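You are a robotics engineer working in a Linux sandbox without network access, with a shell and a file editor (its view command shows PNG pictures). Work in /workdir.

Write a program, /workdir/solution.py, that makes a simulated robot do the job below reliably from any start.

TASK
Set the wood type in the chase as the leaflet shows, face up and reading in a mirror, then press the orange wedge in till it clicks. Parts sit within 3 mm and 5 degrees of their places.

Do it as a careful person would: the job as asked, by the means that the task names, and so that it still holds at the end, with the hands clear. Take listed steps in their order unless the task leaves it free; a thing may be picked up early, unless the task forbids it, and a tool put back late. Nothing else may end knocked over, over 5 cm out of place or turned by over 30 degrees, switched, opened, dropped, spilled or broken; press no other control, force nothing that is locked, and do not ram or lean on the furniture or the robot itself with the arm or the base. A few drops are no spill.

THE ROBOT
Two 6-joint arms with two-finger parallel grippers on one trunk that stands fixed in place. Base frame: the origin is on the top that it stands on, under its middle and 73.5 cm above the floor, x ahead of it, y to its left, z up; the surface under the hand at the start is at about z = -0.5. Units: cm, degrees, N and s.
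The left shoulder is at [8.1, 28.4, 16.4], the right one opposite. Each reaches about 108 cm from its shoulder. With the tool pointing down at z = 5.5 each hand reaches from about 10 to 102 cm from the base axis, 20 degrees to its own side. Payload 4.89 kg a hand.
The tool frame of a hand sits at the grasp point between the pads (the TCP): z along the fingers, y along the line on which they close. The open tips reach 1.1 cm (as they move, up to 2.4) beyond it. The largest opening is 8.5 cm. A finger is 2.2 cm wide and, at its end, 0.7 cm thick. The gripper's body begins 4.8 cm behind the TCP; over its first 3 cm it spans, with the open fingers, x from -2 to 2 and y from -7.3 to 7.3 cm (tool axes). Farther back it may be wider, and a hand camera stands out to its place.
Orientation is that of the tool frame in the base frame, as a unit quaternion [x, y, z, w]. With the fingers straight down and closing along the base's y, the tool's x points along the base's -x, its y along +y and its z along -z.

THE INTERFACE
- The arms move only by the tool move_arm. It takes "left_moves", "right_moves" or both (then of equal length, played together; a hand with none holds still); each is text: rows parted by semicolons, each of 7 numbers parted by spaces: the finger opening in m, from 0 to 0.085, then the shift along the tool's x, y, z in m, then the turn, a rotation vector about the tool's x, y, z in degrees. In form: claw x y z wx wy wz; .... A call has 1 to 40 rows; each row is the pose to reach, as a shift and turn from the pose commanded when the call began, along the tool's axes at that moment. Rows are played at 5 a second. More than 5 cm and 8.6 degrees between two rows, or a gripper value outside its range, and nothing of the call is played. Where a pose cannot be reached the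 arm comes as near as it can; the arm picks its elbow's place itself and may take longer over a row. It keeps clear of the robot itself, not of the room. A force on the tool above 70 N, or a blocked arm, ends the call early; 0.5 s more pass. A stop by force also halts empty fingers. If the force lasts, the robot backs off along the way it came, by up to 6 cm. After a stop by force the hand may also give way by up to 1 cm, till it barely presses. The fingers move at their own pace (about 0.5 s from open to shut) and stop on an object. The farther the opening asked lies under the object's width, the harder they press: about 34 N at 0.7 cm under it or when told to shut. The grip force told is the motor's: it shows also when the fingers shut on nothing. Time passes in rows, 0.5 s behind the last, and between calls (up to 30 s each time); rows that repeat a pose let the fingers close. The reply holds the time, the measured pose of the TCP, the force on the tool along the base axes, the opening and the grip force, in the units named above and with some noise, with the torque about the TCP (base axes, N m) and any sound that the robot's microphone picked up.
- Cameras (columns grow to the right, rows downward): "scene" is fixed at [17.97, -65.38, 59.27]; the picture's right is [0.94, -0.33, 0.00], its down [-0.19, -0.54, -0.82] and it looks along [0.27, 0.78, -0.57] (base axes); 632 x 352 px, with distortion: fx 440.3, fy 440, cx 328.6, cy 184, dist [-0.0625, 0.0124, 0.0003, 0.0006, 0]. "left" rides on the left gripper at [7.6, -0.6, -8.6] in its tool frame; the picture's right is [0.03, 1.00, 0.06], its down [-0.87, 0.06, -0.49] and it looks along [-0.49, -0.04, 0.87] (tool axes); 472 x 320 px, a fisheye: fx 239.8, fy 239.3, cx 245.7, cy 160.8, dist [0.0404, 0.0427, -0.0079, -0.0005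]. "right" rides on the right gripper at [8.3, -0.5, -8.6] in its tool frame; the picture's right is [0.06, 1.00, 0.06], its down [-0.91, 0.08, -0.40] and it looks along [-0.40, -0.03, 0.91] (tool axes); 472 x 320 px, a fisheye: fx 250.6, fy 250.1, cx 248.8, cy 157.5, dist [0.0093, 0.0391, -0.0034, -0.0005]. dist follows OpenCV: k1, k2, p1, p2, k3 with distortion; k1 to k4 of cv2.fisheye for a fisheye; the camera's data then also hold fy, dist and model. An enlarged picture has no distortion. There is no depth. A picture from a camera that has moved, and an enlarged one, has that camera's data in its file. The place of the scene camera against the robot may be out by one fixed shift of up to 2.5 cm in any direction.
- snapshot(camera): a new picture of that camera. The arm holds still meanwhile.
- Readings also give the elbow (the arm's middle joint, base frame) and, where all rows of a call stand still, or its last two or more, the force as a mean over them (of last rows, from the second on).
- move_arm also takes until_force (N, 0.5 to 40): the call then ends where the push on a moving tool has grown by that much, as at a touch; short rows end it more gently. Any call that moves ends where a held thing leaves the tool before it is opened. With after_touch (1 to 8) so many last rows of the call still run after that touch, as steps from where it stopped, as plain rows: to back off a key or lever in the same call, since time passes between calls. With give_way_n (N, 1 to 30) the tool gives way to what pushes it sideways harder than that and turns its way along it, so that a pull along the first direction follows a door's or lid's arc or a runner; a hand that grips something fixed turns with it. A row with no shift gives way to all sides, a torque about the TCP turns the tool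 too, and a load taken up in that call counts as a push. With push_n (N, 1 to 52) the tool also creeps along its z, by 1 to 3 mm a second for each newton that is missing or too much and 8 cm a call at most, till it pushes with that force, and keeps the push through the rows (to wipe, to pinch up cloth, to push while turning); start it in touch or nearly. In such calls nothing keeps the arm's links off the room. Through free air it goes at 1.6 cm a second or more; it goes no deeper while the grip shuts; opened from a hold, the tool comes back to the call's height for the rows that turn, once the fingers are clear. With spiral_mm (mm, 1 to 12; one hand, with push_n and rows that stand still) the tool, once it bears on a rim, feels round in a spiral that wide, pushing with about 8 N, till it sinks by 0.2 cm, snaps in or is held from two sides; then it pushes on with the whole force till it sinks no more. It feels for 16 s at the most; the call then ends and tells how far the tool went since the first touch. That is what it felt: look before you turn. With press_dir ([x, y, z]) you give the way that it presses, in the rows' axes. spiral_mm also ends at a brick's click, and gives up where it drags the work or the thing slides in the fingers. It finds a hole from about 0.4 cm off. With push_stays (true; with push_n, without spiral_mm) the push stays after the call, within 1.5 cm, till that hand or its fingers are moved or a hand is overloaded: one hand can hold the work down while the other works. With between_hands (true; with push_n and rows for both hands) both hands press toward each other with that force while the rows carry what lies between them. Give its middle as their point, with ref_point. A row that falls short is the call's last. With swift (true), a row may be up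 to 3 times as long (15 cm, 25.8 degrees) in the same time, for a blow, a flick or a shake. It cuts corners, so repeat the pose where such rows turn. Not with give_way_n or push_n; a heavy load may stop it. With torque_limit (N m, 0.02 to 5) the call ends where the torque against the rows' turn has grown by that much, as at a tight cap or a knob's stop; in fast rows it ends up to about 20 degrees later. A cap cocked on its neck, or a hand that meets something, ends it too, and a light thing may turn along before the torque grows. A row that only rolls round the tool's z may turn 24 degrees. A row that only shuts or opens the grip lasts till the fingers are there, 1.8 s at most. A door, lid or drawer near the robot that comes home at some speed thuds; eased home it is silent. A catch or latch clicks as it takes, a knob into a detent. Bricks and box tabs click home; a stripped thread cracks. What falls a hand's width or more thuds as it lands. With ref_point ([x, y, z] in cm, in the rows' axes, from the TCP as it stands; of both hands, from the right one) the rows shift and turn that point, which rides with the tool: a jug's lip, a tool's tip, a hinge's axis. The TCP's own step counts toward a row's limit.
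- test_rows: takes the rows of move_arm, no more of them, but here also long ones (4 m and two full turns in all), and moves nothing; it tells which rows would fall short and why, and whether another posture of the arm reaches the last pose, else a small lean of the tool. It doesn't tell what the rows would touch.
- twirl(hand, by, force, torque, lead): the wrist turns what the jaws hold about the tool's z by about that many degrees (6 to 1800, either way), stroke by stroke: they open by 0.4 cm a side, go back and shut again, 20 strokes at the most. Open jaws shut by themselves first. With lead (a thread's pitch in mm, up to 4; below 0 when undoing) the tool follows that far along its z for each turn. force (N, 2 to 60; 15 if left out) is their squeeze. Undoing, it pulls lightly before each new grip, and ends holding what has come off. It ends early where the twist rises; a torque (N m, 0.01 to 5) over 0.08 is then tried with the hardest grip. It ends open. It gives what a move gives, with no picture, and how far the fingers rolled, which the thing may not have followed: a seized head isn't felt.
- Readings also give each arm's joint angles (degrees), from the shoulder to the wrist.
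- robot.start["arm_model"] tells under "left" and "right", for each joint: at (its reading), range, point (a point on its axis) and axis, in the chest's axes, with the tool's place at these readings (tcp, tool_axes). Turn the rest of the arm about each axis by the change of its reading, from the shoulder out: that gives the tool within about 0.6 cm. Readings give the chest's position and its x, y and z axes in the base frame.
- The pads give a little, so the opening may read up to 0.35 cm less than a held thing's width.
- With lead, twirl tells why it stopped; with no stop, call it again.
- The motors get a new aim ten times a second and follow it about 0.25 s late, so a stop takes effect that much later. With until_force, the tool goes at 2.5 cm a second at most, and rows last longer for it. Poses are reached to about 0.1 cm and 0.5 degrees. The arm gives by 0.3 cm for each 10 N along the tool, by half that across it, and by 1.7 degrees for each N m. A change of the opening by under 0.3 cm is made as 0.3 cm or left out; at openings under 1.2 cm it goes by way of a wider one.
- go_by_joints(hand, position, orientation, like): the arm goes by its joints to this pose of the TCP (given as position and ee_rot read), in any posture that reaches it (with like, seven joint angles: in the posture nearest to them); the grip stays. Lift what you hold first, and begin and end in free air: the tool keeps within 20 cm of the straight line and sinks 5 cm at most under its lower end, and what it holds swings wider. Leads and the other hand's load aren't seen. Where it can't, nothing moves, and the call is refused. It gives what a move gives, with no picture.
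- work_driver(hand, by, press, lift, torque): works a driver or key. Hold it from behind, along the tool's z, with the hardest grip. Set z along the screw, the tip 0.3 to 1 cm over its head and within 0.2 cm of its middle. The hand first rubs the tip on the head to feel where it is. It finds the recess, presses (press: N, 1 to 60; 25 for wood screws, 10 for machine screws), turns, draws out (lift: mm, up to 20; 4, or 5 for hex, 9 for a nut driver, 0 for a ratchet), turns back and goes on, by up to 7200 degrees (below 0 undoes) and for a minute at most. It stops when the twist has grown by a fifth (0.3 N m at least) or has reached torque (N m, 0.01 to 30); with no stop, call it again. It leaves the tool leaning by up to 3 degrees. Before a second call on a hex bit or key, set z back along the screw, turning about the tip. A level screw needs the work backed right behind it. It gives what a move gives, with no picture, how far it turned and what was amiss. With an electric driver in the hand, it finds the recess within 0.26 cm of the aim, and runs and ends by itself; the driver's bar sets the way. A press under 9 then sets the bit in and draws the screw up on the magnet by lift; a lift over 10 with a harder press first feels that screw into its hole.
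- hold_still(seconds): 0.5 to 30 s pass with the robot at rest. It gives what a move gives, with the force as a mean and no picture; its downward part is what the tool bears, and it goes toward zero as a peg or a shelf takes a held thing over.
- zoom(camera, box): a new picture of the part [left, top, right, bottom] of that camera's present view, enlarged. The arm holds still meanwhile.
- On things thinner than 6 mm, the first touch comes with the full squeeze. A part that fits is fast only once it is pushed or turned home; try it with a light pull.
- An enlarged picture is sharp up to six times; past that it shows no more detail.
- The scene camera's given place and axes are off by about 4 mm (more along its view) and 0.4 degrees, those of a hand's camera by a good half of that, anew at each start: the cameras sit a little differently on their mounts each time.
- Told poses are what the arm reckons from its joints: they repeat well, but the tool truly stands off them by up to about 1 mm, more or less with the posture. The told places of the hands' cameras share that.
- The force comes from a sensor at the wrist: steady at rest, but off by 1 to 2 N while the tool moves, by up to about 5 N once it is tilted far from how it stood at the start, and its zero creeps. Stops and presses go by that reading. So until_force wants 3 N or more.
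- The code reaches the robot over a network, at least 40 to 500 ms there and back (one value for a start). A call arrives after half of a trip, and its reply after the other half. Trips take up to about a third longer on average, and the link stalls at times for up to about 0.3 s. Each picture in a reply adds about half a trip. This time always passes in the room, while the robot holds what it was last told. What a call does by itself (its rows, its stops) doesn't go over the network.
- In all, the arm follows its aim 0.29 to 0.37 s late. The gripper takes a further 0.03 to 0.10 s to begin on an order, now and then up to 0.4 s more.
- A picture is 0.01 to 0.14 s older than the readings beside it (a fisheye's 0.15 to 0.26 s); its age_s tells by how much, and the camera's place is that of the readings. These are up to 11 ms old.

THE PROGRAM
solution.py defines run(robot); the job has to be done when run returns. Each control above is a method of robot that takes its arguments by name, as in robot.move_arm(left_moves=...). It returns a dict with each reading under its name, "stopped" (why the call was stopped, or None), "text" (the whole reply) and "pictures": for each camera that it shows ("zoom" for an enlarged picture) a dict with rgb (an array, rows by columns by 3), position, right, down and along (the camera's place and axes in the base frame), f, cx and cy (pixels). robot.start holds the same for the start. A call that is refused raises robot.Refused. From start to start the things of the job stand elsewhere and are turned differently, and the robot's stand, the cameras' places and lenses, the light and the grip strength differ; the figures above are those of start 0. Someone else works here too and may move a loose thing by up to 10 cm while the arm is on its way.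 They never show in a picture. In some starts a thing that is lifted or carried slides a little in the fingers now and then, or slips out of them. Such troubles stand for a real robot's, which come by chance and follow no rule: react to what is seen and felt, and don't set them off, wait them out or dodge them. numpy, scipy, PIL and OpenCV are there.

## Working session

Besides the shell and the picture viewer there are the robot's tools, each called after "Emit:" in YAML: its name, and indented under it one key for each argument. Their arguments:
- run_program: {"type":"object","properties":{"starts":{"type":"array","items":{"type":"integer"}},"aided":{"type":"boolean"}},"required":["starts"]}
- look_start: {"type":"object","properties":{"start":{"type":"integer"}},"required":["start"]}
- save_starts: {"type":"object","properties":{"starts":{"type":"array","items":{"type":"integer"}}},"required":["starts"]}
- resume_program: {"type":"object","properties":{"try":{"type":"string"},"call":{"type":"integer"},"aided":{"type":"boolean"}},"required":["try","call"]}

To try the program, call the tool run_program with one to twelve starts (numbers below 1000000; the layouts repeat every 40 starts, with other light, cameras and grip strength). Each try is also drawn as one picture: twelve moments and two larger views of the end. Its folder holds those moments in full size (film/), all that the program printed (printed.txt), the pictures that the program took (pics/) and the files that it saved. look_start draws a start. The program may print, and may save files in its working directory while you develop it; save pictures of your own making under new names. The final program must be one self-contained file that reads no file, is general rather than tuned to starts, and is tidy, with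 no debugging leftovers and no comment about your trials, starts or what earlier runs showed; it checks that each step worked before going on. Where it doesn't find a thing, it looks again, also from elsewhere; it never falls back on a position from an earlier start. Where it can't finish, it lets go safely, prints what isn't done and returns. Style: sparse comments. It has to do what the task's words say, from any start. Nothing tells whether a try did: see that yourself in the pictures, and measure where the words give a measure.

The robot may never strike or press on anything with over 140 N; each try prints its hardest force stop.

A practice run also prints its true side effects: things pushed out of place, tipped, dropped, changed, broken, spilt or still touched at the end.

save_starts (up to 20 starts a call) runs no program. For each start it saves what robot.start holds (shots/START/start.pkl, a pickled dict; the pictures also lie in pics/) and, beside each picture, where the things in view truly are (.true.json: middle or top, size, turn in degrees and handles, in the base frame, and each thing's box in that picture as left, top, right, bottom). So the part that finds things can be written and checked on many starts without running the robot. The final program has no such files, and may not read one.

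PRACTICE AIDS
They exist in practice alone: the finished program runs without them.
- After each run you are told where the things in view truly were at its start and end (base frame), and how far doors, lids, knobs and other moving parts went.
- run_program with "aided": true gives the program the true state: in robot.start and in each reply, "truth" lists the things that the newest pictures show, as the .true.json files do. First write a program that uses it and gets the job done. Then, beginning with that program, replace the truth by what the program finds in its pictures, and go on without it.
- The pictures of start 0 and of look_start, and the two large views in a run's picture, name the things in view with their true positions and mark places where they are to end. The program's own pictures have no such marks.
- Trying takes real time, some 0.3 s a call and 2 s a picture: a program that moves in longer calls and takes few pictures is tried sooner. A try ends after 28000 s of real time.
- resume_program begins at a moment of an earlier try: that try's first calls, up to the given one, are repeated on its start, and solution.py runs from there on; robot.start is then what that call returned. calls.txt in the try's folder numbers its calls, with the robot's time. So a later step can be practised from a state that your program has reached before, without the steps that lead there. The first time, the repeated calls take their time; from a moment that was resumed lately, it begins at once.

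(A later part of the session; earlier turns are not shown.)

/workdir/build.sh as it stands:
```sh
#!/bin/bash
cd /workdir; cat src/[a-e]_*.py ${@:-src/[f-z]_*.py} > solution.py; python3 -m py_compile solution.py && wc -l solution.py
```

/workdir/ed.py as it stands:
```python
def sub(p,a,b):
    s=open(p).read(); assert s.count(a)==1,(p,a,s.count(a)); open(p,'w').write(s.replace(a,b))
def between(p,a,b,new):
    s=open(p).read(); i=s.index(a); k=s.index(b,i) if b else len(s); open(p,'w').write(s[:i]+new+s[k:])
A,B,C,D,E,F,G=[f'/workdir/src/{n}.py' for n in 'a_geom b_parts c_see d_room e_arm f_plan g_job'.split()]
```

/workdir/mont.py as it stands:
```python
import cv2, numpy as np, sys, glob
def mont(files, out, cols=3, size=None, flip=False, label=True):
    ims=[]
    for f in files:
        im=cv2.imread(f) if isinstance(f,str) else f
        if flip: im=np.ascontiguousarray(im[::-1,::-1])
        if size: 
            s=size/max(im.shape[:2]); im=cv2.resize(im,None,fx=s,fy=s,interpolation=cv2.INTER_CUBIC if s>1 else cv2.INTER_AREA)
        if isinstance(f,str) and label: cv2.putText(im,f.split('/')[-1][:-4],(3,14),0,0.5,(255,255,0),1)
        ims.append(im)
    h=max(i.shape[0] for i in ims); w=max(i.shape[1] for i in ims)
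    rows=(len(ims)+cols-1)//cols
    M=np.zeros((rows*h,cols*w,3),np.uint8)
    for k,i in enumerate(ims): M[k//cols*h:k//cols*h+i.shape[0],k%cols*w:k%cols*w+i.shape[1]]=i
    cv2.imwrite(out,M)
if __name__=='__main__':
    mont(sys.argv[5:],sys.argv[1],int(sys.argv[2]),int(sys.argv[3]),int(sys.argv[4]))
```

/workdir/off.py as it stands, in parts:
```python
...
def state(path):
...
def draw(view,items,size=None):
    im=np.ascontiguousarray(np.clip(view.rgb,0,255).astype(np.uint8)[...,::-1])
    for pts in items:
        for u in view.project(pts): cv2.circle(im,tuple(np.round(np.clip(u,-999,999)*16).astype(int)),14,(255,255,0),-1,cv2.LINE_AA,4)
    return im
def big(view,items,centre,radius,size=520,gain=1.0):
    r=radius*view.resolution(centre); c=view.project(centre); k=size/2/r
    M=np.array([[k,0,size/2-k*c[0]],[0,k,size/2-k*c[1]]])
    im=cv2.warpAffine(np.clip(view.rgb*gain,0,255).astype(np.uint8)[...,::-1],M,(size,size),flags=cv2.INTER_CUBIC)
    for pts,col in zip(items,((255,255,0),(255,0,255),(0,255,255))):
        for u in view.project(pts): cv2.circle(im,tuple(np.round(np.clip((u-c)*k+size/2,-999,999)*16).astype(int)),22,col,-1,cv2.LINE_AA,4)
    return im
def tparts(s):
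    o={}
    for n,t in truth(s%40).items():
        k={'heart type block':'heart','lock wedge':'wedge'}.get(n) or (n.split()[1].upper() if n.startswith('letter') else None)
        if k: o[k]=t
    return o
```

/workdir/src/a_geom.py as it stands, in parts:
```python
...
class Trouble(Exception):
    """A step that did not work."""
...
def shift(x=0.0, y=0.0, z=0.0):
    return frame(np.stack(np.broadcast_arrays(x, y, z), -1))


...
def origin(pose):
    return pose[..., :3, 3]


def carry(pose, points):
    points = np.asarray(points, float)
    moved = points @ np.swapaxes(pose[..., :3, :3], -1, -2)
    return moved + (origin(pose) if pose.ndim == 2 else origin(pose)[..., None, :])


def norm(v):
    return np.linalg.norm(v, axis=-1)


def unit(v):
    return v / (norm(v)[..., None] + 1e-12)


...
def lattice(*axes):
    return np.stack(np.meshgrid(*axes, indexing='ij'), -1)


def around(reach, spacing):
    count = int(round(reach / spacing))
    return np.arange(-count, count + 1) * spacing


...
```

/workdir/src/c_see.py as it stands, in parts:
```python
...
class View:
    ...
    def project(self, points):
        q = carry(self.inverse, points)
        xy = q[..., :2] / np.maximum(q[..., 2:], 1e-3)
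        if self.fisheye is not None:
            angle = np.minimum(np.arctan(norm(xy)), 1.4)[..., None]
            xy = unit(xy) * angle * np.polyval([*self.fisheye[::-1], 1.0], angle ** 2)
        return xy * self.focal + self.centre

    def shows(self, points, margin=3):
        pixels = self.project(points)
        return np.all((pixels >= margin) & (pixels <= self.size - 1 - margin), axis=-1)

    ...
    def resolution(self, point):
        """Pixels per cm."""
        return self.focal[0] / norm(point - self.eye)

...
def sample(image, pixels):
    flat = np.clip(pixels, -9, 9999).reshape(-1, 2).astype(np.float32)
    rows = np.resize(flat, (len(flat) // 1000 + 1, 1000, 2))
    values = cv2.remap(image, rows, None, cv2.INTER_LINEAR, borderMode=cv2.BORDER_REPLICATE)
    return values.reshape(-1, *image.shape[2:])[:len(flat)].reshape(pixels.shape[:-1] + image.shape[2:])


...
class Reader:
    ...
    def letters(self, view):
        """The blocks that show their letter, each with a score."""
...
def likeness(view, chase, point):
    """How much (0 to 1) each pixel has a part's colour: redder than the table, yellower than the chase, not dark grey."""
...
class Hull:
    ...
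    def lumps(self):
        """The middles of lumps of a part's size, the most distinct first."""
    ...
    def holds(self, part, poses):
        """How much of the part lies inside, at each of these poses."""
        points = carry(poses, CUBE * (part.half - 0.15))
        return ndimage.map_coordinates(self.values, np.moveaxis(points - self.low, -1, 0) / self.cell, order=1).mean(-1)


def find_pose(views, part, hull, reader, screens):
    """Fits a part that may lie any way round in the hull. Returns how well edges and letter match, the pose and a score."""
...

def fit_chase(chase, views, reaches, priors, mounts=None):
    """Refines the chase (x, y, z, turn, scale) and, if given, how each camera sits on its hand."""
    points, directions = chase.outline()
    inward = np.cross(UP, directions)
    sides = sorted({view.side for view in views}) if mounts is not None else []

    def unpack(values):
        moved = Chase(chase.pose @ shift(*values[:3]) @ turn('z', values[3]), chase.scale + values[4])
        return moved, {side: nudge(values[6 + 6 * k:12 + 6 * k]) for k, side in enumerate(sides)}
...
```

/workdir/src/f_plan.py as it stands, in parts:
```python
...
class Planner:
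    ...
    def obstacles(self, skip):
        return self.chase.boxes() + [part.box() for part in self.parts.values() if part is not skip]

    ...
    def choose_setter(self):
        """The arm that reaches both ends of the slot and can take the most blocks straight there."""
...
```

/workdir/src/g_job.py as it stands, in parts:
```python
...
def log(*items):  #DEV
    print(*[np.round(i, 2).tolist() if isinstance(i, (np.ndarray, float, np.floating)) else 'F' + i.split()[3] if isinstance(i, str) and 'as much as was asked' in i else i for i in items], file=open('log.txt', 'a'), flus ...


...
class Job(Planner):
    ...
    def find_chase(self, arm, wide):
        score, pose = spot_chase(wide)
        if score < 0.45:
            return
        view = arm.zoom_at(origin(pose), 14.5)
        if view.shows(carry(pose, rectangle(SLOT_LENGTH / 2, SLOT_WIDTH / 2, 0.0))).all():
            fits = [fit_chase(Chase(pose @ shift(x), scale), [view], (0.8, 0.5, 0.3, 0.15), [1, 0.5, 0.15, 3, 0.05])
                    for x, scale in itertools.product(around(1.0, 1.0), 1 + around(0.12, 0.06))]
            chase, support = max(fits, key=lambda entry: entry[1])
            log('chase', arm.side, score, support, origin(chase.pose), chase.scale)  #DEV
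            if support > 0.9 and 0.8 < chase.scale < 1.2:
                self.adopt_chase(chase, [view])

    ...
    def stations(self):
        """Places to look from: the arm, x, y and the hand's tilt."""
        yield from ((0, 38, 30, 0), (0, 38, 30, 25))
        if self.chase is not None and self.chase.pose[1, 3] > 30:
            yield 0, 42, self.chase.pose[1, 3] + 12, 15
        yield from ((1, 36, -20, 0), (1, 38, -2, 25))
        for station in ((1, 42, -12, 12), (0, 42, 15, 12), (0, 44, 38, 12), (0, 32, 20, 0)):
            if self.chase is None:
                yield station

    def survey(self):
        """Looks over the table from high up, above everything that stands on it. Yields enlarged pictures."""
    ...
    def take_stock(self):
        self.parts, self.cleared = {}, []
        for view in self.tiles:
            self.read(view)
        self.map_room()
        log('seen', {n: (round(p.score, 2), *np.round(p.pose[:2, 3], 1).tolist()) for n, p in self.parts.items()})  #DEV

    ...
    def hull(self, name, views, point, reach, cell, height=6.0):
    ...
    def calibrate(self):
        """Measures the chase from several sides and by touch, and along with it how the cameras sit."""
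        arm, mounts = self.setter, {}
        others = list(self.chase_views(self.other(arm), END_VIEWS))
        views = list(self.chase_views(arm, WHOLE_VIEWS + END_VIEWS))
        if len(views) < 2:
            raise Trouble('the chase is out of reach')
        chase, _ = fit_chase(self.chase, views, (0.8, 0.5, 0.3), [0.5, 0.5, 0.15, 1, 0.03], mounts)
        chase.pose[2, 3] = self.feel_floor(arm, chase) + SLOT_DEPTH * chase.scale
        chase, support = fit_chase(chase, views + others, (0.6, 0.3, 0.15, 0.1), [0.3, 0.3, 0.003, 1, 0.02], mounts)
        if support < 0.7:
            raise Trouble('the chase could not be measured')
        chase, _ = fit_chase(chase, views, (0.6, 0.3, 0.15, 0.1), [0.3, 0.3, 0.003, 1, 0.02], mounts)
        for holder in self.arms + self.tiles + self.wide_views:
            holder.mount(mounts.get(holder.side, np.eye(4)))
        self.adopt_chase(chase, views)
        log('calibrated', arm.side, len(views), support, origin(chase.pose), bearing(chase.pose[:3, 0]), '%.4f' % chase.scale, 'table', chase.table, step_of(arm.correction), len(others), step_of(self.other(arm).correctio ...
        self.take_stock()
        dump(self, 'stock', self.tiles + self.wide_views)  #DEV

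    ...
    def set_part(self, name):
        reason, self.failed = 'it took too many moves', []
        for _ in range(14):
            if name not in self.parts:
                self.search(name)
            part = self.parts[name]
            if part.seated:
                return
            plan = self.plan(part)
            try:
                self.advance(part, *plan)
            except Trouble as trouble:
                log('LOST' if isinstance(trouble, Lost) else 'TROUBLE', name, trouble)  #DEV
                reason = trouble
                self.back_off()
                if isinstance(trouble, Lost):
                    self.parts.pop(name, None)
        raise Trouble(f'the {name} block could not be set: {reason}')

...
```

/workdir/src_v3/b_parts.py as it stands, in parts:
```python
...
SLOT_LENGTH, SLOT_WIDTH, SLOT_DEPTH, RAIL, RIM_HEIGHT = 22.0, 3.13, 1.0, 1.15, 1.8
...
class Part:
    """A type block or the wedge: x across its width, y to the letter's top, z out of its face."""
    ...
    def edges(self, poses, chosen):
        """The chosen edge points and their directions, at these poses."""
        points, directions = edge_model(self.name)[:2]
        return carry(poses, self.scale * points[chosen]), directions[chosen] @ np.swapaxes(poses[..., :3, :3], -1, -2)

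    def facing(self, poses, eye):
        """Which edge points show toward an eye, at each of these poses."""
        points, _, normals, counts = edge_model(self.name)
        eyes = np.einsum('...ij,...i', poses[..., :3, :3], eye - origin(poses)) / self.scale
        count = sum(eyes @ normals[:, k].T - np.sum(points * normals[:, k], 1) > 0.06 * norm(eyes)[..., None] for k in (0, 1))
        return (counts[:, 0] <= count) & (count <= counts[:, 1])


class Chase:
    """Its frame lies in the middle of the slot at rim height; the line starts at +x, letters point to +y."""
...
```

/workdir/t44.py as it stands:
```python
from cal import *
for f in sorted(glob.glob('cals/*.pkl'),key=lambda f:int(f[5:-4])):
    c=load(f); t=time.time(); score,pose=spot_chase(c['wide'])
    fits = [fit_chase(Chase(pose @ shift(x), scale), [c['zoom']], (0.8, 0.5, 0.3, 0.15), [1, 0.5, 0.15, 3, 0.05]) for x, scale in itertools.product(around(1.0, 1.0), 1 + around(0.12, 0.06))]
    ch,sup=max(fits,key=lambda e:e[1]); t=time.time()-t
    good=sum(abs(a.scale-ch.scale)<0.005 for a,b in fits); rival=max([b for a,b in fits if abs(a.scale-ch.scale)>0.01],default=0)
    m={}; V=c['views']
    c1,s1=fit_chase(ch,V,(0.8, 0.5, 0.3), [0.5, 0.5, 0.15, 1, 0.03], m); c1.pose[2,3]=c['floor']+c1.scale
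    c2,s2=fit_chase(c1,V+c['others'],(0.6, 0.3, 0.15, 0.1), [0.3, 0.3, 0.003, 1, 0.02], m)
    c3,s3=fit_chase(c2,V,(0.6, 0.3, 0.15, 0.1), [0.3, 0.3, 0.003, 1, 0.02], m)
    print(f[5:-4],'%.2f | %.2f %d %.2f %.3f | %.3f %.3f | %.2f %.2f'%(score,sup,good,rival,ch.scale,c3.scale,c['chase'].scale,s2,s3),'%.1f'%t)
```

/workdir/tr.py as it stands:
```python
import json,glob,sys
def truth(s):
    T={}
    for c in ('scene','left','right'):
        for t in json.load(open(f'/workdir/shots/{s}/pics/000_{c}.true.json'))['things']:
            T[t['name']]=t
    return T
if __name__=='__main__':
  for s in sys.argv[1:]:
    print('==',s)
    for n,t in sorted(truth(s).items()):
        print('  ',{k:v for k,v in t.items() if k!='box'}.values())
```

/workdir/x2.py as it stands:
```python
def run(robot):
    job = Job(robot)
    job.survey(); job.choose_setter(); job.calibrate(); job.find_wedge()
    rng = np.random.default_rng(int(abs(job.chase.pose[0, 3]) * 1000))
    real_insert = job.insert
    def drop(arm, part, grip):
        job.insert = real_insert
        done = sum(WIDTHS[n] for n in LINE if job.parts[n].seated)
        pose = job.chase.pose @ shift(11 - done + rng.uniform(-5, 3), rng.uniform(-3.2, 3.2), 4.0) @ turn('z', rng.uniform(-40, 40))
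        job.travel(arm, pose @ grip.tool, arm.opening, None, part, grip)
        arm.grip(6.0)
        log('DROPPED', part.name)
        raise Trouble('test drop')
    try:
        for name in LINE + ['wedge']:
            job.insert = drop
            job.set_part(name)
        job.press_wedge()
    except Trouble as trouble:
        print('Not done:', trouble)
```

```bash
cd /workdir && grep -n "seen\|search\|circle" runs/025_start31/log.txt | cut -c1-420 | head -32; grep -n -B3 -A3 "NOROUTE" runs/026_start36/log.txt | cut -c1-200;  grep -v vetoed runs/026_start32/log.txt | sed -n 17,45p | cut -c1-200
```

```text
3:seen {'heart': (0.8, 58.8, 68.7), 'H': (0.84, 21.6, 43.9), 'K': (0.82, 48.9, 44.2), 'L': (0.82, 43.1, 24.5), 'Y': (0.84, 28.3, 56.4), 'A': (0.86, 28.1, 68.1), 'U': (0.82, 30.5, 49.6), 'O': (0.76, 49.6, 71.5), 'T': (0.72, 45.2, 57.0), 'E': (0.66, 46.7, 79.9)}
7:seen {'heart': (0.81, 59.0, 68.9), 'H': (0.83, 21.4, 43.8), 'K': (0.83, 49.0, 44.0), 'U': (0.81, 30.4, 49.0), 'L': (0.81, 43.1, 24.2), 'Y': (0.84, 28.2, 56.5), 'A': (0.86, 27.9, 67.8), 'O': (0.78, 49.7, 71.2), 'T': (0.73, 45.3, 56.6), 'E': (0.71, 46.7, 79.8)}
8:search N None
9: circle left [30.79, 86.79, 0.95] 32.0 3 3
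10: circle left [39.39, 74.59, 4.11] 21.0 4 4
12: circle left [20.62, 31.72, 0.95] 32.0 3 3
13: circle left [32.42, 40.32, 4.11] 21.0 4 4
15: circle left [21.22, 43.52, 2.51] 21.0 4 4
17: circle left [32.42, 43.52, 3.71] 21.0 4 4
19: circle left [27.52, 69.09, 0.95] 32.0 3 3
20: circle left [27.72, 67.69, 2.11] 21.0 4 4
22: circle left [28.12, 56.89, 2.51] 21.0 4 4
24: circle left [39.32, 56.89, 2.11] 21.0 4 4
26: circle left [23.89, 49.43, 0.95] 32.0 3 3
27: circle left [28.09, 56.03, 2.51] 21.0 4 4
29: circle left [21.29, 44.03, 2.51] 21.0 4 4
31: circle left [30.09, 49.23, 2.51] 21.0 4 4
33: circle left [58.32, 81.71, 0.95] 32.0 3 3
34: circle left [58.92, 69.51, 2.51] 21.0 4 4
36: circle left [46.12, 71.51, 3.71] 21.0 4 4
38: circle left [50.52, 71.51, 2.51] 21.0 4 4
40: circle left [48.15, 26.64, 0.95] 32.0 3 3
41: circle left [39.95, 38.44, 4.11] 21.0 4 4
43: circle left [59.55, 37.24, 0.51] 21.0 4 4
45: circle left [43.15, 24.04, 2.51] 21.0 4 4
47: circle left [55.05, 64.01, 0.95] 32.0 3 3
49: circle left [39.97, 35.72, 0.36] 21.0 4 4
102:search heart [44.12, 60.9, 7.43]
103: circle left [44.12, 60.9, 0.11] 32.0 3 3
104: circle left [45.87, 61.44, 0.21] 21.0 4 4
46-  vetoed left [43.34, 77.2, 9.23] [37.15, 21.39, 8.74] 80
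47-  vetoed left [43.34, 77.2, 9.23] [37.15, 21.39, 8.74] 68
48-  vetoed left [43.34, 77.2, 9.23] [37.15, 21.39, 8.74] 58
49:NOROUTE left [43.34, 77.2, 9.23] [37.15, 21.39, 8.74]
50-TROUBLE T no clear way for the left arm
51-T left seat at [36.72, 21.34, 0.76] tilt 0.0 dare 0.0 t 132.7
52- confirm T 0.99 0.91 1.0 [0.03, 0.01, 0.01, 0.02, 0.41, 0.28]
 slide [0.03, 0.05, 0.2] floor [0.04, 0.05, -0.05]
 confirm T 0.86 0.82 1.0 [-0.05, 0.02, 0.02, -0.08, 0.12, 0.21]
H right [39.0, 14.0, 0.51] at [17.7, 39.89, 0.42] tilt 50.0 dare 2.0 t 198.8
NOROUTE right [29.87, -3.73, 9.57] [19.16, 33.95, 5.59]
TROUBLE H no clear way for the right arm
H right [42.0, 14.0, 0.51] at [17.7, 39.89, 0.42] tilt 50.0 dare 2.0 t 198.8
NOROUTE right [29.87, -3.73, 9.57] [19.16, 33.95, 5.59]
TROUBLE H no clear way for the right arm
H right [36.0, 14.0, 0.51] at [17.7, 39.89, 0.42] tilt 40.0 dare 2.0 t 198.8
 confirm H 0.99 0.92 1.0 [-0.06, -0.22, 0.03, 0.1, -0.0, -0.33]
  ! None {} ["right hand out of reach, approached as far as the arm can: row 3 (row 3: the arm would meet the robot's body; short by 0.5 cm and 0.0 degrees)"]
 pick [-0.01, 0.04, -1.77] w 4.36 3.08 0.1 [-1.2, 1.9, -0.9]
TROUBLE H it was not gripped
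H left [21.0, 2.0, 0.51] at [17.93, 39.89, 0.45] tilt 28.1 dare 1.0 t 248.0
 confirm H 0.96 0.73 1.0 [0.0, 0.07, 0.07, 0.36, -0.1, 0.4]
 pick [-0.01, 0.06, -0.02] w 2.28 2.26 44.5 [0.7, 3.0, 0.1]
 hold 0.82 [-0.01, 0.06, 0.04, 1.94, -0.1, 0.0] rival 0.87 [0.01, -0.01, -0.41, -22.56, -0.04, 0.05] 
 put [0.05, -0.03, 0.12, -0.02, 0.1, 0.09] [-1.1, -0.8, -0.3]
H right seat at [21.0, 2.0, 0.51] tilt 0.0 dare 0.0 t 280.1
 confirm H 0.92 0.87 1.0 [0.0, -0.23, 0.01, -0.15, -0.25, 0.3]
 pick [-0.05, 0.01, 0.01] w 3.08 3.08 44.6 [0.1, 0.1, -0.2]
 hold 0.98 [0.16, -0.04, -0.05, 0.08, -0.54, -0.11] rival 0.98 [0.18, -0.04, -0.08, 0.08, -0.58, -0.11] 
 down [-0.66, 0.02, 1.37] [-0.67, 0.02, 0.16] [-0.4, 0.6, -0.4] 
 slide [0.07, 0.03, 0.16] floor [0.05, 0.0, -0.05]
 confirm H 0.89 0.83 1.0 [-0.03, 0.0, 0.04, -0.05, -0.08, 0.01]
A right seat at [31.44, 28.01, 0.68] tilt 0.0 dare 0.0 t 358.2
 confirm A 0.89 0.84 1.0 [-0.1, 0.11, -0.05, -0.04, -0.19, -0.04]
 pick [0.03, -0.03, -0.06] w 3.08 3.08 44.6 [-0.1, 0.1, 0.2]
 hold 0.93 [0.13, -0.04, -0.16, -0.1, -0.78, 0.1] rival 0.95 [0.15, -0.04, -0.18, -0.08, -0.86, 0.1] 
```

```bash
cd /workdir && python - <<'E'
from ed import *
sub(C,"def fit_chase(",'''def find_ends(pose, view):
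    """The chase whose slot ends where the pale rim first crosses the x axis of this pose."""
    along = np.multiply.outer([1, -1], np.arange(7.0, 14.0, 0.05))
    strips = carry(pose, lattice(along.ravel(), around(0.6, 0.2), [0.0]).reshape(*along.shape, -1, 3))
    colours = sample(view.rgb, view.project(strips)).mean(2) + 8
    pale = np.maximum.accumulate(np.minimum(colours[..., 1] / colours[..., 0], 0.9), axis=1)
    ends = along[[0, 1], 3 + np.argmax(pale[:, 6:] - pale[:, :-6], axis=1)]
    return Chase(pose @ shift(ends.mean()), (ends[0] - ends[1]) / SLOT_LENGTH)


def fit_chase(''')
between(G,"            fits = [fit_chase(Chase(pose @ shift(x), scale)","            log('chase'",'''            chase, support = fit_chase(find_ends(pose, view), [view], (0.8, 0.5, 0.3, 0.15), [1, 0.5, 0.15, 3, 0.05])
''')
sub(G,'''        chase, support = fit_chase(chase, views + others, (0.6, 0.3, 0.15, 0.1), [0.3, 0.3, 0.003, 1, 0.02], mounts)
        if support < 0.7:
            raise Trouble('the chase could not be measured')
        chase, _ = fit_chase(chase, views, (0.6, 0.3, 0.15, 0.1), [0.3, 0.3, 0.003, 1, 0.02], mounts)
''','''        for chosen in (views + others, views):
            chase, support = fit_chase(chase, chosen, (0.6, 0.3, 0.15, 0.1), [0.3, 0.3, 0.003, 1, 0.02], mounts)
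        if support < 0.75:
            raise Trouble('the chase could not be measured')
''')
between('t44.py',"    fits = ","    m={}","""    g=find_ends(pose,c['zoom']); ch,sup=fit_chase(g,[c['zoom']], (0.8, 0.5, 0.3, 0.15), [1, 0.5, 0.15, 3, 0.05]); good=0; rival=g.scale-ch.scale; t=time.time()-t
""")
E
python t44.py | cut -c1-60 | paste - -; cat > t45.py <<'E'
from off import *
j,s=state('stock/31.pkl'); T=tparts(31); p=np.array(T['N']['centre'])
V=[v for v in s['views'] if v.fisheye is None and v.shows(p)]
for v in V: print([(q.name,round(q.score,2)) for q in j.reader.letters(v) if norm(origin(q.pose)-p)<2], unit(v.eye-p)[2], v.resolution(p))
mont([draw(v,[p[None]]) for v in V],'/tmp/a.png',4,472)
E
python t45.py
```

```text
4 0.83 | 1.00 0 -0.01 1.006 | 1.027 1.027 | 0.98 0.98 2.3	5 0.75 | 1.00 0 -0.01 1.040 | 1.045 1.045 | 0.94 1.00 2.4
6 0.78 | 1.00 0 -0.02 0.975 | 0.987 0.987 | 0.94 1.00 2.3	7 0.80 | 1.00 0 -0.02 0.973 | 0.983 0.983 | 0.84 1.00 2.3
8 0.85 | 1.00 0 -0.01 0.952 | 0.974 0.974 | 0.98 1.00 2.3	9 0.81 | 1.00 0 -0.01 0.973 | 0.980 0.980 | 0.97 0.98 2.2
10 0.81 | 1.00 0 -0.01 1.025 | 1.034 1.034 | 0.99 0.99 2.3	11 0.75 | 1.00 0 -0.01 0.976 | 0.979 0.979 | 0.90 1.00 2.3
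12 0.89 | 1.00 0 -0.01 0.966 | 0.979 0.979 | 1.00 1.00 2.3	13 0.83 | 1.00 0 -0.02 1.000 | 0.994 0.994 | 0.87 1.00 2.5
14 0.90 | 1.00 0 -0.01 0.946 | 0.939 0.939 | 0.98 1.00 2.3	15 0.87 | 1.00 0 -0.01 0.928 | 0.933 0.933 | 0.85 1.00 2.3
16 0.80 | 1.00 0 -0.01 0.999 | 1.005 1.005 | 0.83 0.99 2.3	17 0.83 | 1.00 0 -0.01 1.057 | 1.051 1.051 | 0.93 1.00 2.3
18 0.81 | 1.00 0 -0.01 1.011 | 1.003 1.003 | 1.00 1.00 2.3	19 0.82 | 1.00 0 -0.01 1.023 | 1.012 1.012 | 0.99 1.00 2.3
20 0.83 | 1.00 0 -0.02 0.923 | 0.936 0.936 | 0.90 1.00 2.4	21 0.73 | 1.00 0 -0.01 1.036 | 1.024 1.024 | 1.00 1.00 2.4
22 0.84 | 1.00 0 -0.01 1.071 | 1.064 1.064 | 0.82 1.00 2.4	23 0.81 | 1.00 0 -0.01 1.004 | 1.016 1.016 | 0.89 1.00 2.4
24 0.80 | 1.00 0 -0.02 0.993 | 1.008 1.008 | 0.85 1.00 2.4	25 0.78 | 1.00 0 -0.02 1.014 | 1.025 1.025 | 0.93 0.95 2.3
26 0.78 | 1.00 0 -0.01 0.962 | 0.972 0.972 | 1.00 1.00 2.4	27 0.83 | 1.00 0 -0.02 0.953 | 0.962 0.962 | 0.85 0.99 2.3
28 0.80 | 1.00 0 -0.01 0.993 | 1.007 1.007 | 1.00 0.99 2.4	29 0.77 | 1.00 0 -0.01 0.993 | 0.983 0.983 | 1.00 1.00 2.3
30 0.88 | 1.00 0 -0.02 0.940 | 0.946 0.946 | 0.89 1.00 2.4	31 0.82 | 1.00 0 -0.01 1.010 | 1.019 1.019 | 0.94 0.95 2.4
32 0.85 | 1.00 0 -0.01 1.026 | 1.027 1.027 | 0.98 0.99 2.4	33 0.84 | 1.00 0 -0.01 0.955 | 0.958 0.958 | 0.99 1.00 2.3
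34 0.84 | 1.00 0 -0.02 0.916 | 0.926 0.926 | 0.99 1.00 2.3	35 0.78 | 1.00 0 -0.01 1.091 | 1.066 1.066 | 0.86 1.00 2.3
36 0.82 | 1.00 0 -0.01 0.977 | 0.975 0.975 | 1.00 1.00 2.4	37 0.81 | 1.00 0 -0.01 0.906 | 0.923 1.013 | 0.85 1.00 2.4
38 0.81 | 1.00 0 -0.01 1.036 | 1.047 1.047 | 0.98 0.98 2.4	39 0.84 | 1.00 0 -0.01 0.913 | 0.924 0.924 | 0.97 1.00 2.4
[] 0.7461236162477382 3.2810987353079217
[] 0.9417094916728207 3.9648179901359306
[] 0.9417095265386433 9.04684683355969
[] 0.9417094793955673 3.966801034206478
[] 0.4593299641751142 1.9488264453947666
```

View /tmp/a.png

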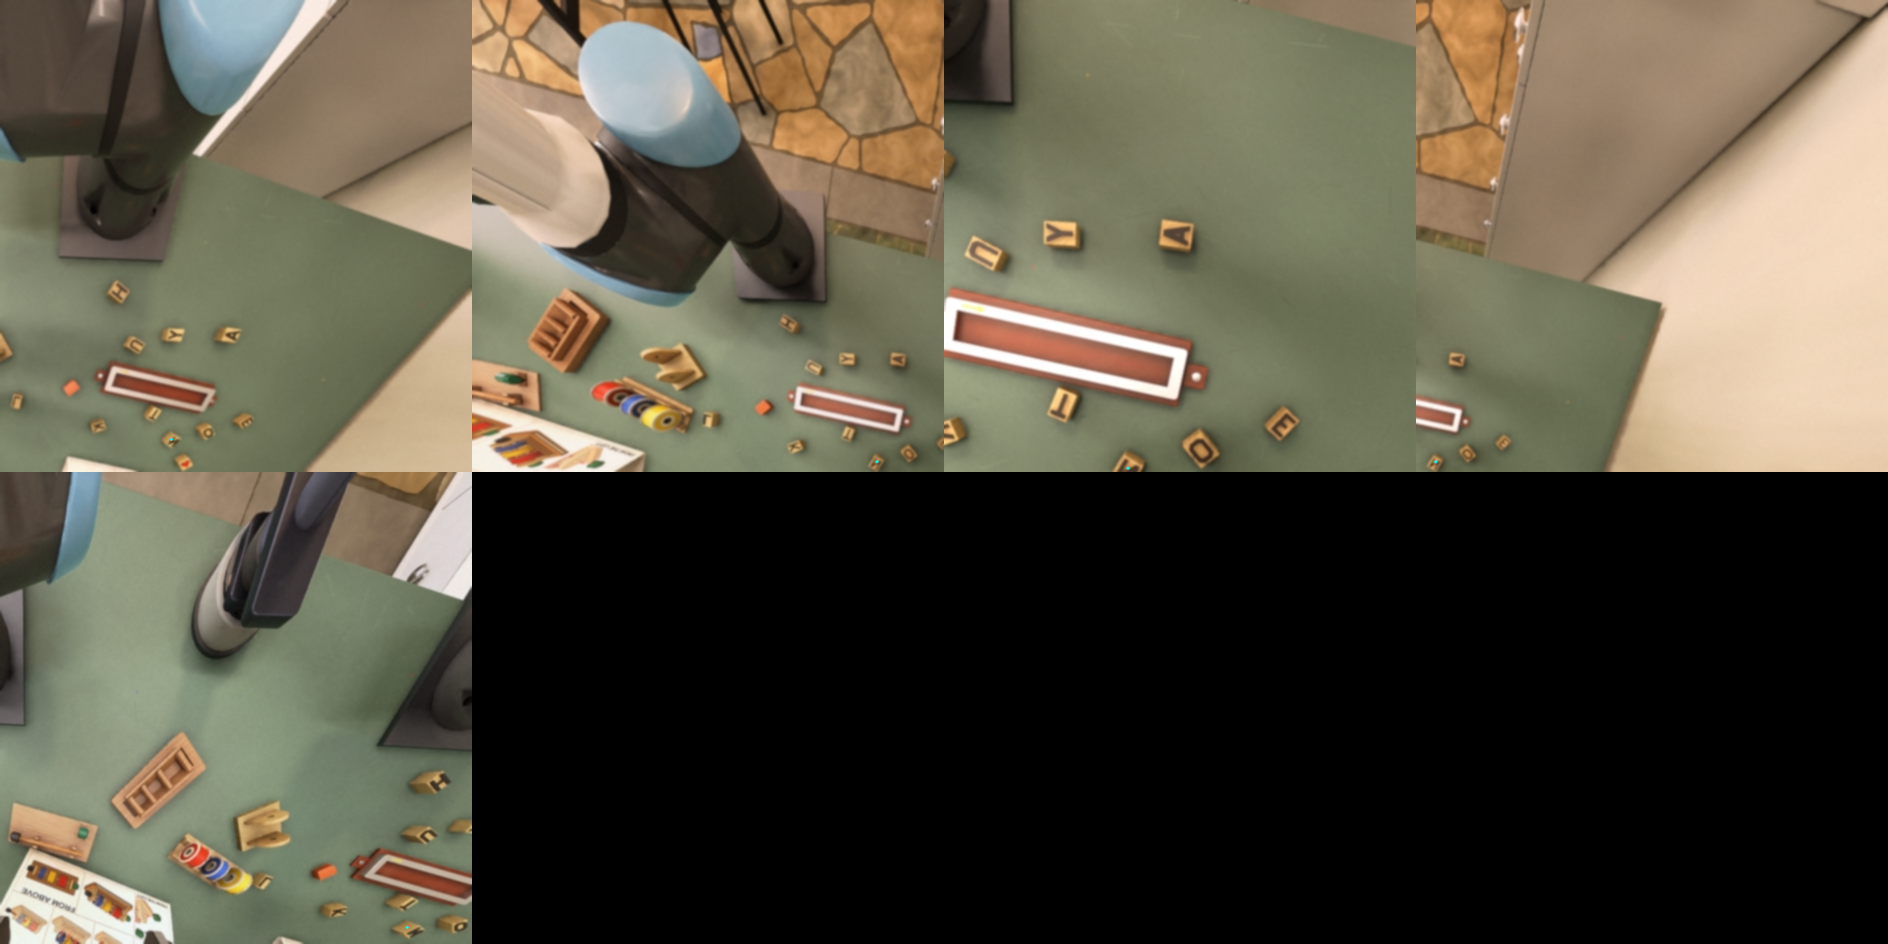

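```bash
cd /workdir && python - <<'E'
from ed import *
sub(G,"            yield 0, 42, self.chase.pose[1, 3] + 12, 15\n","            yield from ((0, 42, self.chase.pose[1, 3] + 12, tilt) for tilt in (10, 30))\n")
sub(G,"        for _ in range(14):\n            if name not in","        for _ in range(24):\n            if name not in")
sub('x2.py',"job.survey(); job.choose_setter()","job.tiles = list(job.survey()); job.take_stock(); job.choose_setter()")
E
cp -r src src_v4; ./build.sh src/f_plan.py src/g_job.py x2.py; rm -rf runs/020* runs/021* runs/022*; df -h /workdir | tail -1
```

```text
1761 solution.py
/dev/vda        252G  3.1G   79G   4% /
```

Emit:
run_program:
  starts: [37,26,28,35]

```text
start 37: the program ran to its end; ended at 1610 s after 925 calls; force stops 1, the hardest at 70 N; side effects: none; picture: runs/027_start37/film.png
truly, at the start (base frame, cm): letter t type block middle [35.2, 12.6, 0.3], turned -172.0 degrees; letter h type block middle [29.6, -11.7, 0.3], turned 66.0 degrees; letter a type block middle [40.2, 31.7, 0.3], turned 5.0 degrees; letter n type block middle [44.4, 4.7, 0.3], turned 46.0 degrees; letter k type block middle [34.1, -3.5, 0.3], turned 135.0 degrees; heart type block middle [43.1, 16.7, 0.3], turned 123.0 degrees; letter y type block middle [6.8, 24.8, 0.3], turned 34.0 degrees; letter o type block middle [10.5, 12.0, 0.3], turned 145.0 degrees; letter u type block middle [30.5, 25.3, 0.3], turned -133.0 degrees; lock wedge middle [40.3, -0.1, 0.0], turned -166.0 degrees; letter e type block middle [24.7, 44.5, 0.4], turned -125.0 degrees; type leaflet middle [58.4, 21.5, 12.1], turned -79.0 degrees; letter l type block middle [37.1, -13.0, 0.1], turned -88.0 degrees; dispenser cheek middle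 [39.6, -22.5, 3.2], turned 21.0 degrees; dispenser cheek middle [34.5, -24.5, 3.2], turned 21.0 degrees; slotted rack middle [37.1, -23.5, 0.0], turned -69.0 degrees
truly, at the end (base frame, cm): letter t type block middle [28.9, 6.1, 1.0], turned -80.0 degrees; letter h type block middle [28.6, 8.1, 1.0], turned -80.0 degrees; letter a type block middle [28.2, 10.1, 1.0], turned -80.0 degrees; letter n type block middle [27.9, 12.2, 1.0], turned 100.0 degrees; letter k type block middle [27.5, 14.2, 1.0], turned -80.0 degrees; heart type block middle [27.1, 16.4, 1.0], turned -81.0 degrees; letter y type block middle [26.7, 18.6, 1.0], turned -81.0 degrees; letter o type block middle [26.4, 20.7, 1.0], turned 99.0 degrees; letter u type block middle [26.1, 22.7, 1.0], turned -81.0 degrees; lock wedge middle [25.8, 24.5, 1.0], turned 100.0 degrees; letter e type block middle [24.7, 44.5, 0.4], turned -125.0 degrees; type leaflet middle [58.4, 21.5, 12.1], turned -79.0 degrees; letter l type block middle [37.1, -13.0, 0.1], turned -88.0 degrees

start 26: the program ran to its end; ended at 2408 s after 1100 calls; force stops 0; side effects: none; picture: runs/027_start26/film.png
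truly, at the start (base frame, cm): letter t type block middle [17.7, 3.5, 0.2], turned 31.0 degrees; letter h type block middle [16.2, 14.2, 0.2], turned 173.0 degrees; letter a type block middle [13.9, -2.5, 0.2], turned 155.0 degrees; letter n type block middle [16.0, 23.7, 0.2], turned 32.0 degrees; letter k type block middle [26.6, 22.7, 0.2], turned 61.0 degrees; heart type block middle [38.2, 18.5, 0.2], turned -147.0 degrees; letter y type block middle [21.7, 15.5, 0.2], turned 101.0 degrees; letter o type block middle [22.2, -15.2, 0.2], turned 162.0 degrees; letter u type block middle [20.6, 8.9, 0.2], turned -163.0 degrees; lock wedge middle [40.1, -10.9, -0.1], turned 24.0 degrees; type leaflet middle [57.8, -3.1, 11.9], turned -96.0 degrees; letter e type block middle [41.0, 30.6, 0.0], turned 36.0 degrees; letter l type block middle [29.3, -21.6, 0.2], turned -134.0 degrees
truly, at the end (base frame, cm): letter t type block middle [26.4, -4.2, 1.0], turned -96.0 degrees; letter h type block middle [26.7, -2.1, 1.0], turned -96.0 degrees; letter a type block middle [26.9, 0.1, 1.0], turned -96.0 degrees; letter n type block middle [27.9, 7.2, 1.0], turned 168.0 degrees; letter k type block middle [26.6, 22.7, 0.2], turned 61.0 degrees; heart type block middle [38.2, 18.5, 0.2], turned -147.0 degrees; letter y type block middle [21.7, 15.5, 0.2], turned 101.0 degrees; letter o type block middle [22.2, -15.2, 0.2], turned 162.0 degrees; letter u type block middle [20.6, 8.9, 0.2], turned -163.0 degrees; lock wedge middle [40.1, -10.9, -0.1], turned 24.0 degrees
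Not done: the N block was not found

start 28: the program ran to its end; ended at 1588 s after 917 calls; force stops 0; side effects: none; picture: runs/027_start28/film.png
truly, at the start (base frame, cm): letter t type block middle [35.0, 12.3, 0.4], turned -19.0 degrees; letter h type block middle [39.9, 2.1, 0.4], turned 54.0 degrees; letter a type block middle [26.2, 14.0, 0.4], turned 83.0 degrees; letter n type block middle [45.8, 9.6, 0.4], turned 24.0 degrees; letter k type block middle [21.4, -1.7, 0.4], turned 55.0 degrees; heart type block middle [29.7, 27.6, 0.4], turned 92.0 degrees; letter y type block middle [37.1, -21.1, 0.4], turned -117.0 degrees; letter o type block middle [18.5, 7.3, 0.4], turned 17.0 degrees; letter u type block middle [23.6, -17.6, 0.4], turned -111.0 degrees; lock wedge middle [18.8, -11.0, 0.0], turned -93.0 degrees; yellow ribbon spool middle [41.0, -40.9, 2.9], turned 67.0 degrees; type leaflet middle [58.1, -3.3, 12.2], turned -94.0 degrees; letter l type block middle [32.6, -33.9, 0.4], turned -53.0 degrees; blue ribbon spool middle [38.6, -46.3, 2.6], turned -113.0 degrees; spool rest middle [38.5, -46.7, 0.2], turned -113.0 degrees; dispenser cheek middle [25.6, -42.2, 2.8], turned -57.0 degrees
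truly, at the end (base frame, cm): letter t type block middle [26.7, -11.6, 1.2], turned -95.0 degrees; letter h type block middle [26.8, -9.5, 1.2], turned 85.0 degrees; letter a type block middle [27.1, -7.2, 1.2], turned -95.0 degrees; letter n type block middle [27.3, -4.9, 1.2], turned -95.0 degrees; letter k type block middle [27.4, -2.7, 1.2], turned -95.0 degrees; heart type block middle [27.7, -0.3, 1.2], turned -95.0 degrees; letter y type block middle [27.9, 2.1, 1.2], turned -95.0 degrees; letter o type block middle [28.1, 4.4, 1.2], turned -95.0 degrees; letter u type block middle [28.2, 6.6, 1.2], turned -95.0 degrees; lock wedge middle [28.4, 8.5, 1.2], turned -95.0 degrees; letter e type block middle [38.4, 29.6, 0.1], turned 142.0 degrees; type leaflet middle [58.1, -3.3, 12.2], turned -94.0 degrees; letter l type block middle [32.6, -33.9, 0.4], turned -53.0 degrees

start 35: the program ran to its end; ended at 1864 s after 999 calls; force stops 0; side effects: none; picture: runs/027_start35/film.png
truly, at the start (base frame, cm): letter t type block middle [19.2, 10.2, 1.1], turned -58.0 degrees; letter h type block middle [22.9, 23.2, 1.1], turned 41.0 degrees; letter a type block middle [29.3, 32.7, 1.1], turned -166.0 degrees; letter n type block middle [22.6, -4.9, 1.1], turned -6.0 degrees; letter k type block middle [41.6, 15.7, 1.1], turned -112.0 degrees; heart type block middle [45.2, 24.4, 1.1], turned -87.0 degrees; letter y type block middle [28.3, -15.8, 1.1], turned 42.0 degrees; letter o type block middle [20.9, 30.2, 1.1], turned -115.0 degrees; letter u type block middle [40.2, 22.8, 1.1], turned 152.0 degrees; lock wedge middle [21.2, 3.5, 0.7], turned -171.0 degrees; type leaflet middle [58.8, 4.3, 13.6], turned -92.0 degrees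; letter e type block middle [38.1, 35.7, 0.9], turned -131.0 degrees; letter l type block middle [36.2, -25.9, 1.1], turned -81.0 degrees; yellow ribbon spool middle [42.8, -35.1, 3.3], turned 69.0 degrees; dispenser cheek middle [27.1, -31.0, 3.8], turned 29.0 degrees
truly, at the end (base frame, cm): letter t type block middle [28.6, -2.1, 1.9], turned -92.0 degrees; letter h type block middle [28.7, 0.1, 1.9], turned -92.0 degrees; letter a type block middle [28.8, 2.5, 1.9], turned -92.0 degrees; letter n type block middle [28.9, 5.0, 1.9], turned -92.0 degrees; letter k type block middle [29.0, 7.3, 1.9], turned -92.0 degrees; heart type block middle [29.1, 9.9, 1.9], turned -92.0 degrees; letter y type block middle [29.1, 12.5, 1.9], turned -92.0 degrees; letter o type block middle [29.2, 14.8, 1.9], turned -92.0 degrees; letter u type block middle [29.3, 17.2, 1.9], turned -92.0 degrees; lock wedge middle [29.4, 19.3, 1.9], turned -92.0 degrees; letter e type block middle [38.1, 35.7, 0.9], turned -131.0 degrees; type leaflet middle [58.8, 4.3, 13.6], turned -92.0 degrees
```

```bash
cd /workdir && ./build.sh; python lg.py 027 | sed 's/DROPPED \([A-Za-z]*\)|LOST [A-Za-z]* it left the fingers|search [A-Za-z]*/\n  D \1/g' | cut -c1-420; grep -n -B6 -A4 " 70\|above" runs/027_start37/log.txt | cut -c1-230 | head -40; grep -A12 "DROPPED N" runs/027_start26/log.txt | cut -c1-200; ls runs/027_start26 | head -30 | tr '\n' ' '
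```

```text
1739 solution.py
027_start26 left 6 1.0|ex wedge 0.92|
  D T|ex T 0.87 up [-0.0, 0.36, 0.93]|T:lR21|
  D H|ex H 0.8 up [-0.01, -0.01, -1.0]|ex E 0.62 up [-0.02, -0.01, -1.0]|H:lR44|H:lR45|hold H 0.72/0.82|
  D A|ex A 0.2 up [-0.02, -0.01, -1.0]|ex A 0.81 up [-0.01, -0.29, -0.96]|ex E 0.56 up [0.03, -0.29, -0.96]|A:lR28|hold A 0.69/0.93 SLID [0.03, 0.47, 0.18, -24.4, -0.08, -0.21]|A:lR45|N:lR15|
  D N|ex N 0.2|ex N 0.34 up [0.77, 0.05, -0.64]|ex N 0.19 up [0.13, -0.78, 0.61]|ex N 0.37 up [-0.63, 0.03, -0.77]|ex N 0.23|ex N 0.39 up [-0.02, 0.06, -1.0]|ex N 0.17|ex N 0.32 up [-0.98, -0.12, -0.13]|ex N 0.33 up [-1.0, 0.03, -0.07]|ex N 0.16 up [0.03, 0.12, -0.99]|ex N 0.17|ex N 0.22 up [0.18, -0.15, -0.97]|ex N 0.34 up [-0.21, 0.05, -0.98]|ex N 0.2 up [-0.11, 0.98, -0.14]|ex N 0.15|ex N 0.22|ex N 0.18|ex N 0.27 
027_start28 right 6 1.0|ex wedge 0.98|
  D T|ex T 0.82 up [-1.0, 0.0, 0.01]|ex E 0.8 up [-1.0, 0.0, 0.02]|T:rR1|T:rR45|
  D H|ex H 0.79 up [-0.94, -0.34, 0.01]|ex E 0.68 up [0.01, -0.35, -0.94]|H:rR20|H:rR45|A:rR0|
  D A|ex A 0.82 up [-1.0, 0.01, 0.02]|ex E 0.73 up [-1.0, 0.01, 0.02]|A:rR37|
  D N|ex N 0.87 up [0.01, 0.0, 1.0]|
  D K|ex K 0.15|ex K 0.76 up [-0.01, 0.43, -0.9]|ex E 0.77 up [-0.9, 0.44, -0.01]|K:rR20|K:rR45|
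  D heart|ex heart 0.76 up [0.01, 0.0, -1.0]|ex E 0.59 up [-0.02, -0.0, -1.0]|heart:rR45|heart:rR45|
  D Y|ex Y 0.85 up [0.0, 0.0, 1.0]|
  D O|ex O 0.89 up [1.0, 0.0, 0.01]|O:rR44|
  D U|TROUBLE U it was not gripped|LOST U moved|search U|NOROUTE right [17.66, 4.46, 7.42] [31.17, 11.86, 7.46]|TROUBLE wedge no clear way for the right arm press 44.9
027_start35 left 6 1.0|ex wedge 0.9|
  D T|ex T 0.73 up [-0.04, -0.01, -1.0]|T:lR45|T:lR45|
  D H|ex H 0.81 up [0.0, -0.44, 0.9]|H:lR26|TROUBLE A it was not gripped|A:lR0|LOST A moved|search A|A:lR28|hold A 0.71/0.82|
  D A|ex A 0.79 up [-0.0, 1.0, 0.02]|A:lR1|A:lR45|
  D N|
  D K|ex K 0.88 up [0.0, 0.0, -1.0]|K:lR45|hold K 0.77/0.96 SLID [0.01, -0.4, 0.42, 15.37, -0.01, -0.24]|K:lR45|
  D heart|ex heart 0.9 up [0.0, 0.3, 0.96]|heart:lR17|
  D Y|ex Y 0.83 up [-0.0, -0.0, -1.0]|Y:lR45|TROUBLE Y it was not gripped|Y:lR45|Y:lR45|O:lR15|
  D O|ex O 0.83 up [-0.94, 0.35, 0.01]|O:lR20|O:lR45|
  D U|ex U 0.16|ex U 0.91 up [0.01, -0.36, 0.93]|U:lR21|
  D wedge|ex wedge 0.94 press 10.2
027_start37 left 6 1.0|ex wedge 0.92|
  D T|ex T 0.85 up [-0.01, -0.0, 1.0]|
  D H|ex H 0.8 up [-0.02, 0.53, -0.85]|H:lR13|hold H 0.58/0.96 SLID [0.01, -0.25, 0.56, 13.51, -0.03, 0.25]|H:lR45|
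  D A|ex A 0.71 up [0.03, 0.46, 0.89]|A:lR27|A! stopped in row 1 (left hand): the force on the tool passed its limit at 70 N (the reading|TROUBLE A it was not gripped|A:lR2|
  D N|ex N 0.85 up [-0.0, 0.01, -1.0]|N:lR45|N:lR45|
  D K|ex K 0.85 up [0.01, 0.0, 1.0]|
  D heart|ex heart 0.85 up [0.01, 0.0, 1.0]|Y:lR40|
  D Y|ex Y 0.83 up [1.0, 0.0, 0.01]|Y:rR37|Y put [0.01, 0.08, 0.48, 0.13, -0.01, 0.24] [0.7, 0|
  D O|ex O 0.86 up [-1.0, -0.0, 0.03]|O:lR44|
  D U|ex U 0.81 up [-1.0, -0.0, 0.03]|U:lR36|
  D wedge|ex wedge 0.98 press 22.8
58-search A [28.93, 12.32, 7.34]
59- circle left [28.93, 12.32, 0.16] 32.0 3 3
60- circle left [28.73, 10.92, 1.76] 21.0 4 4
61- examine A [28.73, 10.92, 1.76] 0.71 1.62 [28.17, 10.92, 1.41] 0.43 up [0.03, 0.46, 0.89]
62-A left [21.0, 8.0, 0.15] at [28.17, 10.92, 1.41] tilt 27.14 dare 0.0 t 506.6
63- confirm A 0.96 None 1.0 [-0.01, -0.02, -0.05, -0.02, 0.47, 0.25]
64:  ! stopped in row 1 (left hand): the force on the tool passed its limit at 70 N (the readings are from after the stop); the commanded pose is now the measured one {} []
65- pick [-0.09, 0.1, -0.34] w 1.71 2.77 0.2 [-3.0, 1.1, 5.1]
66-TROUBLE A it was not gripped
67-A left [21.0, 8.0, 0.15] at [28.18, 10.93, 1.36] tilt 1.52 dare 0.0 t 528.9
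68- confirm A 0.95 None 1.0 [0.09, 0.05, 0.09, -0.18, -2.06, -0.01]
DROPPED N
LOST N it left the fingers
search N [28.02, 5.82, 7.32]
 circle left [28.02, 5.82, 0.08] 32.0 3 3
 circle left [36.62, 17.62, 2.48] 21.0 4 4
 examine N [36.62, 17.62, 2.48] 0.2
 circle left [28.22, 7.62, 2.08] 21.0 4 4
 examine N [28.22, 7.62, 2.08] 0.34 0.74 [28.09, 7.47, 1.81] 0.38 up [0.77, 0.05, -0.64]
 circle left [21.82, 15.22, 2.08] 21.0 4 4
 examine N [21.82, 15.22, 2.08] 0.19 0.77 [22.21, 15.24, 1.81] 0.37 up [0.13, -0.78, 0.61]
 circle left [27.44, 5.46, 0.83] 32.0 3 3
 circle left [28.04, 7.66, 2.08] 21.0 4 4
 examine N [28.04, 7.66, 2.08] 0.37 0.77 [28.11, 7.51, 1.77] 0.39 up [-0.63, 0.03, -0.77]
01_stock.pkl 02_examine.pkl 03_search.pkl 04_examine.pkl 05_search.pkl 06_examine.pkl 07_hold.pkl 08_hold.pkl 09_search.pkl 10_examine.pkl 11_examine.pkl 12_hold.pkl 13_hold.pkl 14_confirm.pkl 15_search.pkl 16_examine.pkl 17_examine.pkl 18_examine.pkl 19_search.pkl 20_search.pkl 21_examine.pkl 22_examine.pkl 23_examine.pkl 24_search.pkl 25_examine.pkl 26_examine.pkl 27_examine.pkl 28_search.pkl 29_examine.pkl 30_examine.pkl 
```

```bash
cd /workdir && cat > t46.py <<'E'
from off import *
ims=[]
for f in sys.argv[1:]:
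    j,s=state(f); V=s['views']; name=s['name']
    h=j.hull(name,V,s['spot'],4.0,0.2); p=Part(name,j.chase.scale)
    m,p.pose,sc=find_pose(V,p,h,j.reader,j.obstacles(None)); print(h.lumps(),m,sc,origin(p.pose),p.pose[2,:3],h.holds(p,p.pose))
    ims+=[big(v,[p.edges(p.pose,p.facing(p.pose,v.eye))[0]],origin(p.pose),4,380) for v in V]
    for v in V:
        L=likeness(v,j.chase,s['spot']); v.rgb=v.rgb*(0.3+0.7*L[...,None]); ims.append(big(v,[],origin(p.pose),4,380))
mont(ims,'/tmp/a.png',4)
E
python t46.py runs/027_start26/17_examine.pkl; mkdir -p exam; for d in runs/02[4567]*; do for f in $d/*examine.pkl $d/*search.pkl; do [ -f $f ] && [ $d != runs/026_start37 ] && cp $f exam/$(basename $d)_$(basename $f); done; done; ls exam | wc -l
```

```text
[[28.02  7.42  1.78]
 [25.02 10.62  4.18]] 0.7496932515337423 0.3496932515337423 [28.    7.15  1.58] [ 0.61  0.41 -0.68] 0.6856734838699577
228
```

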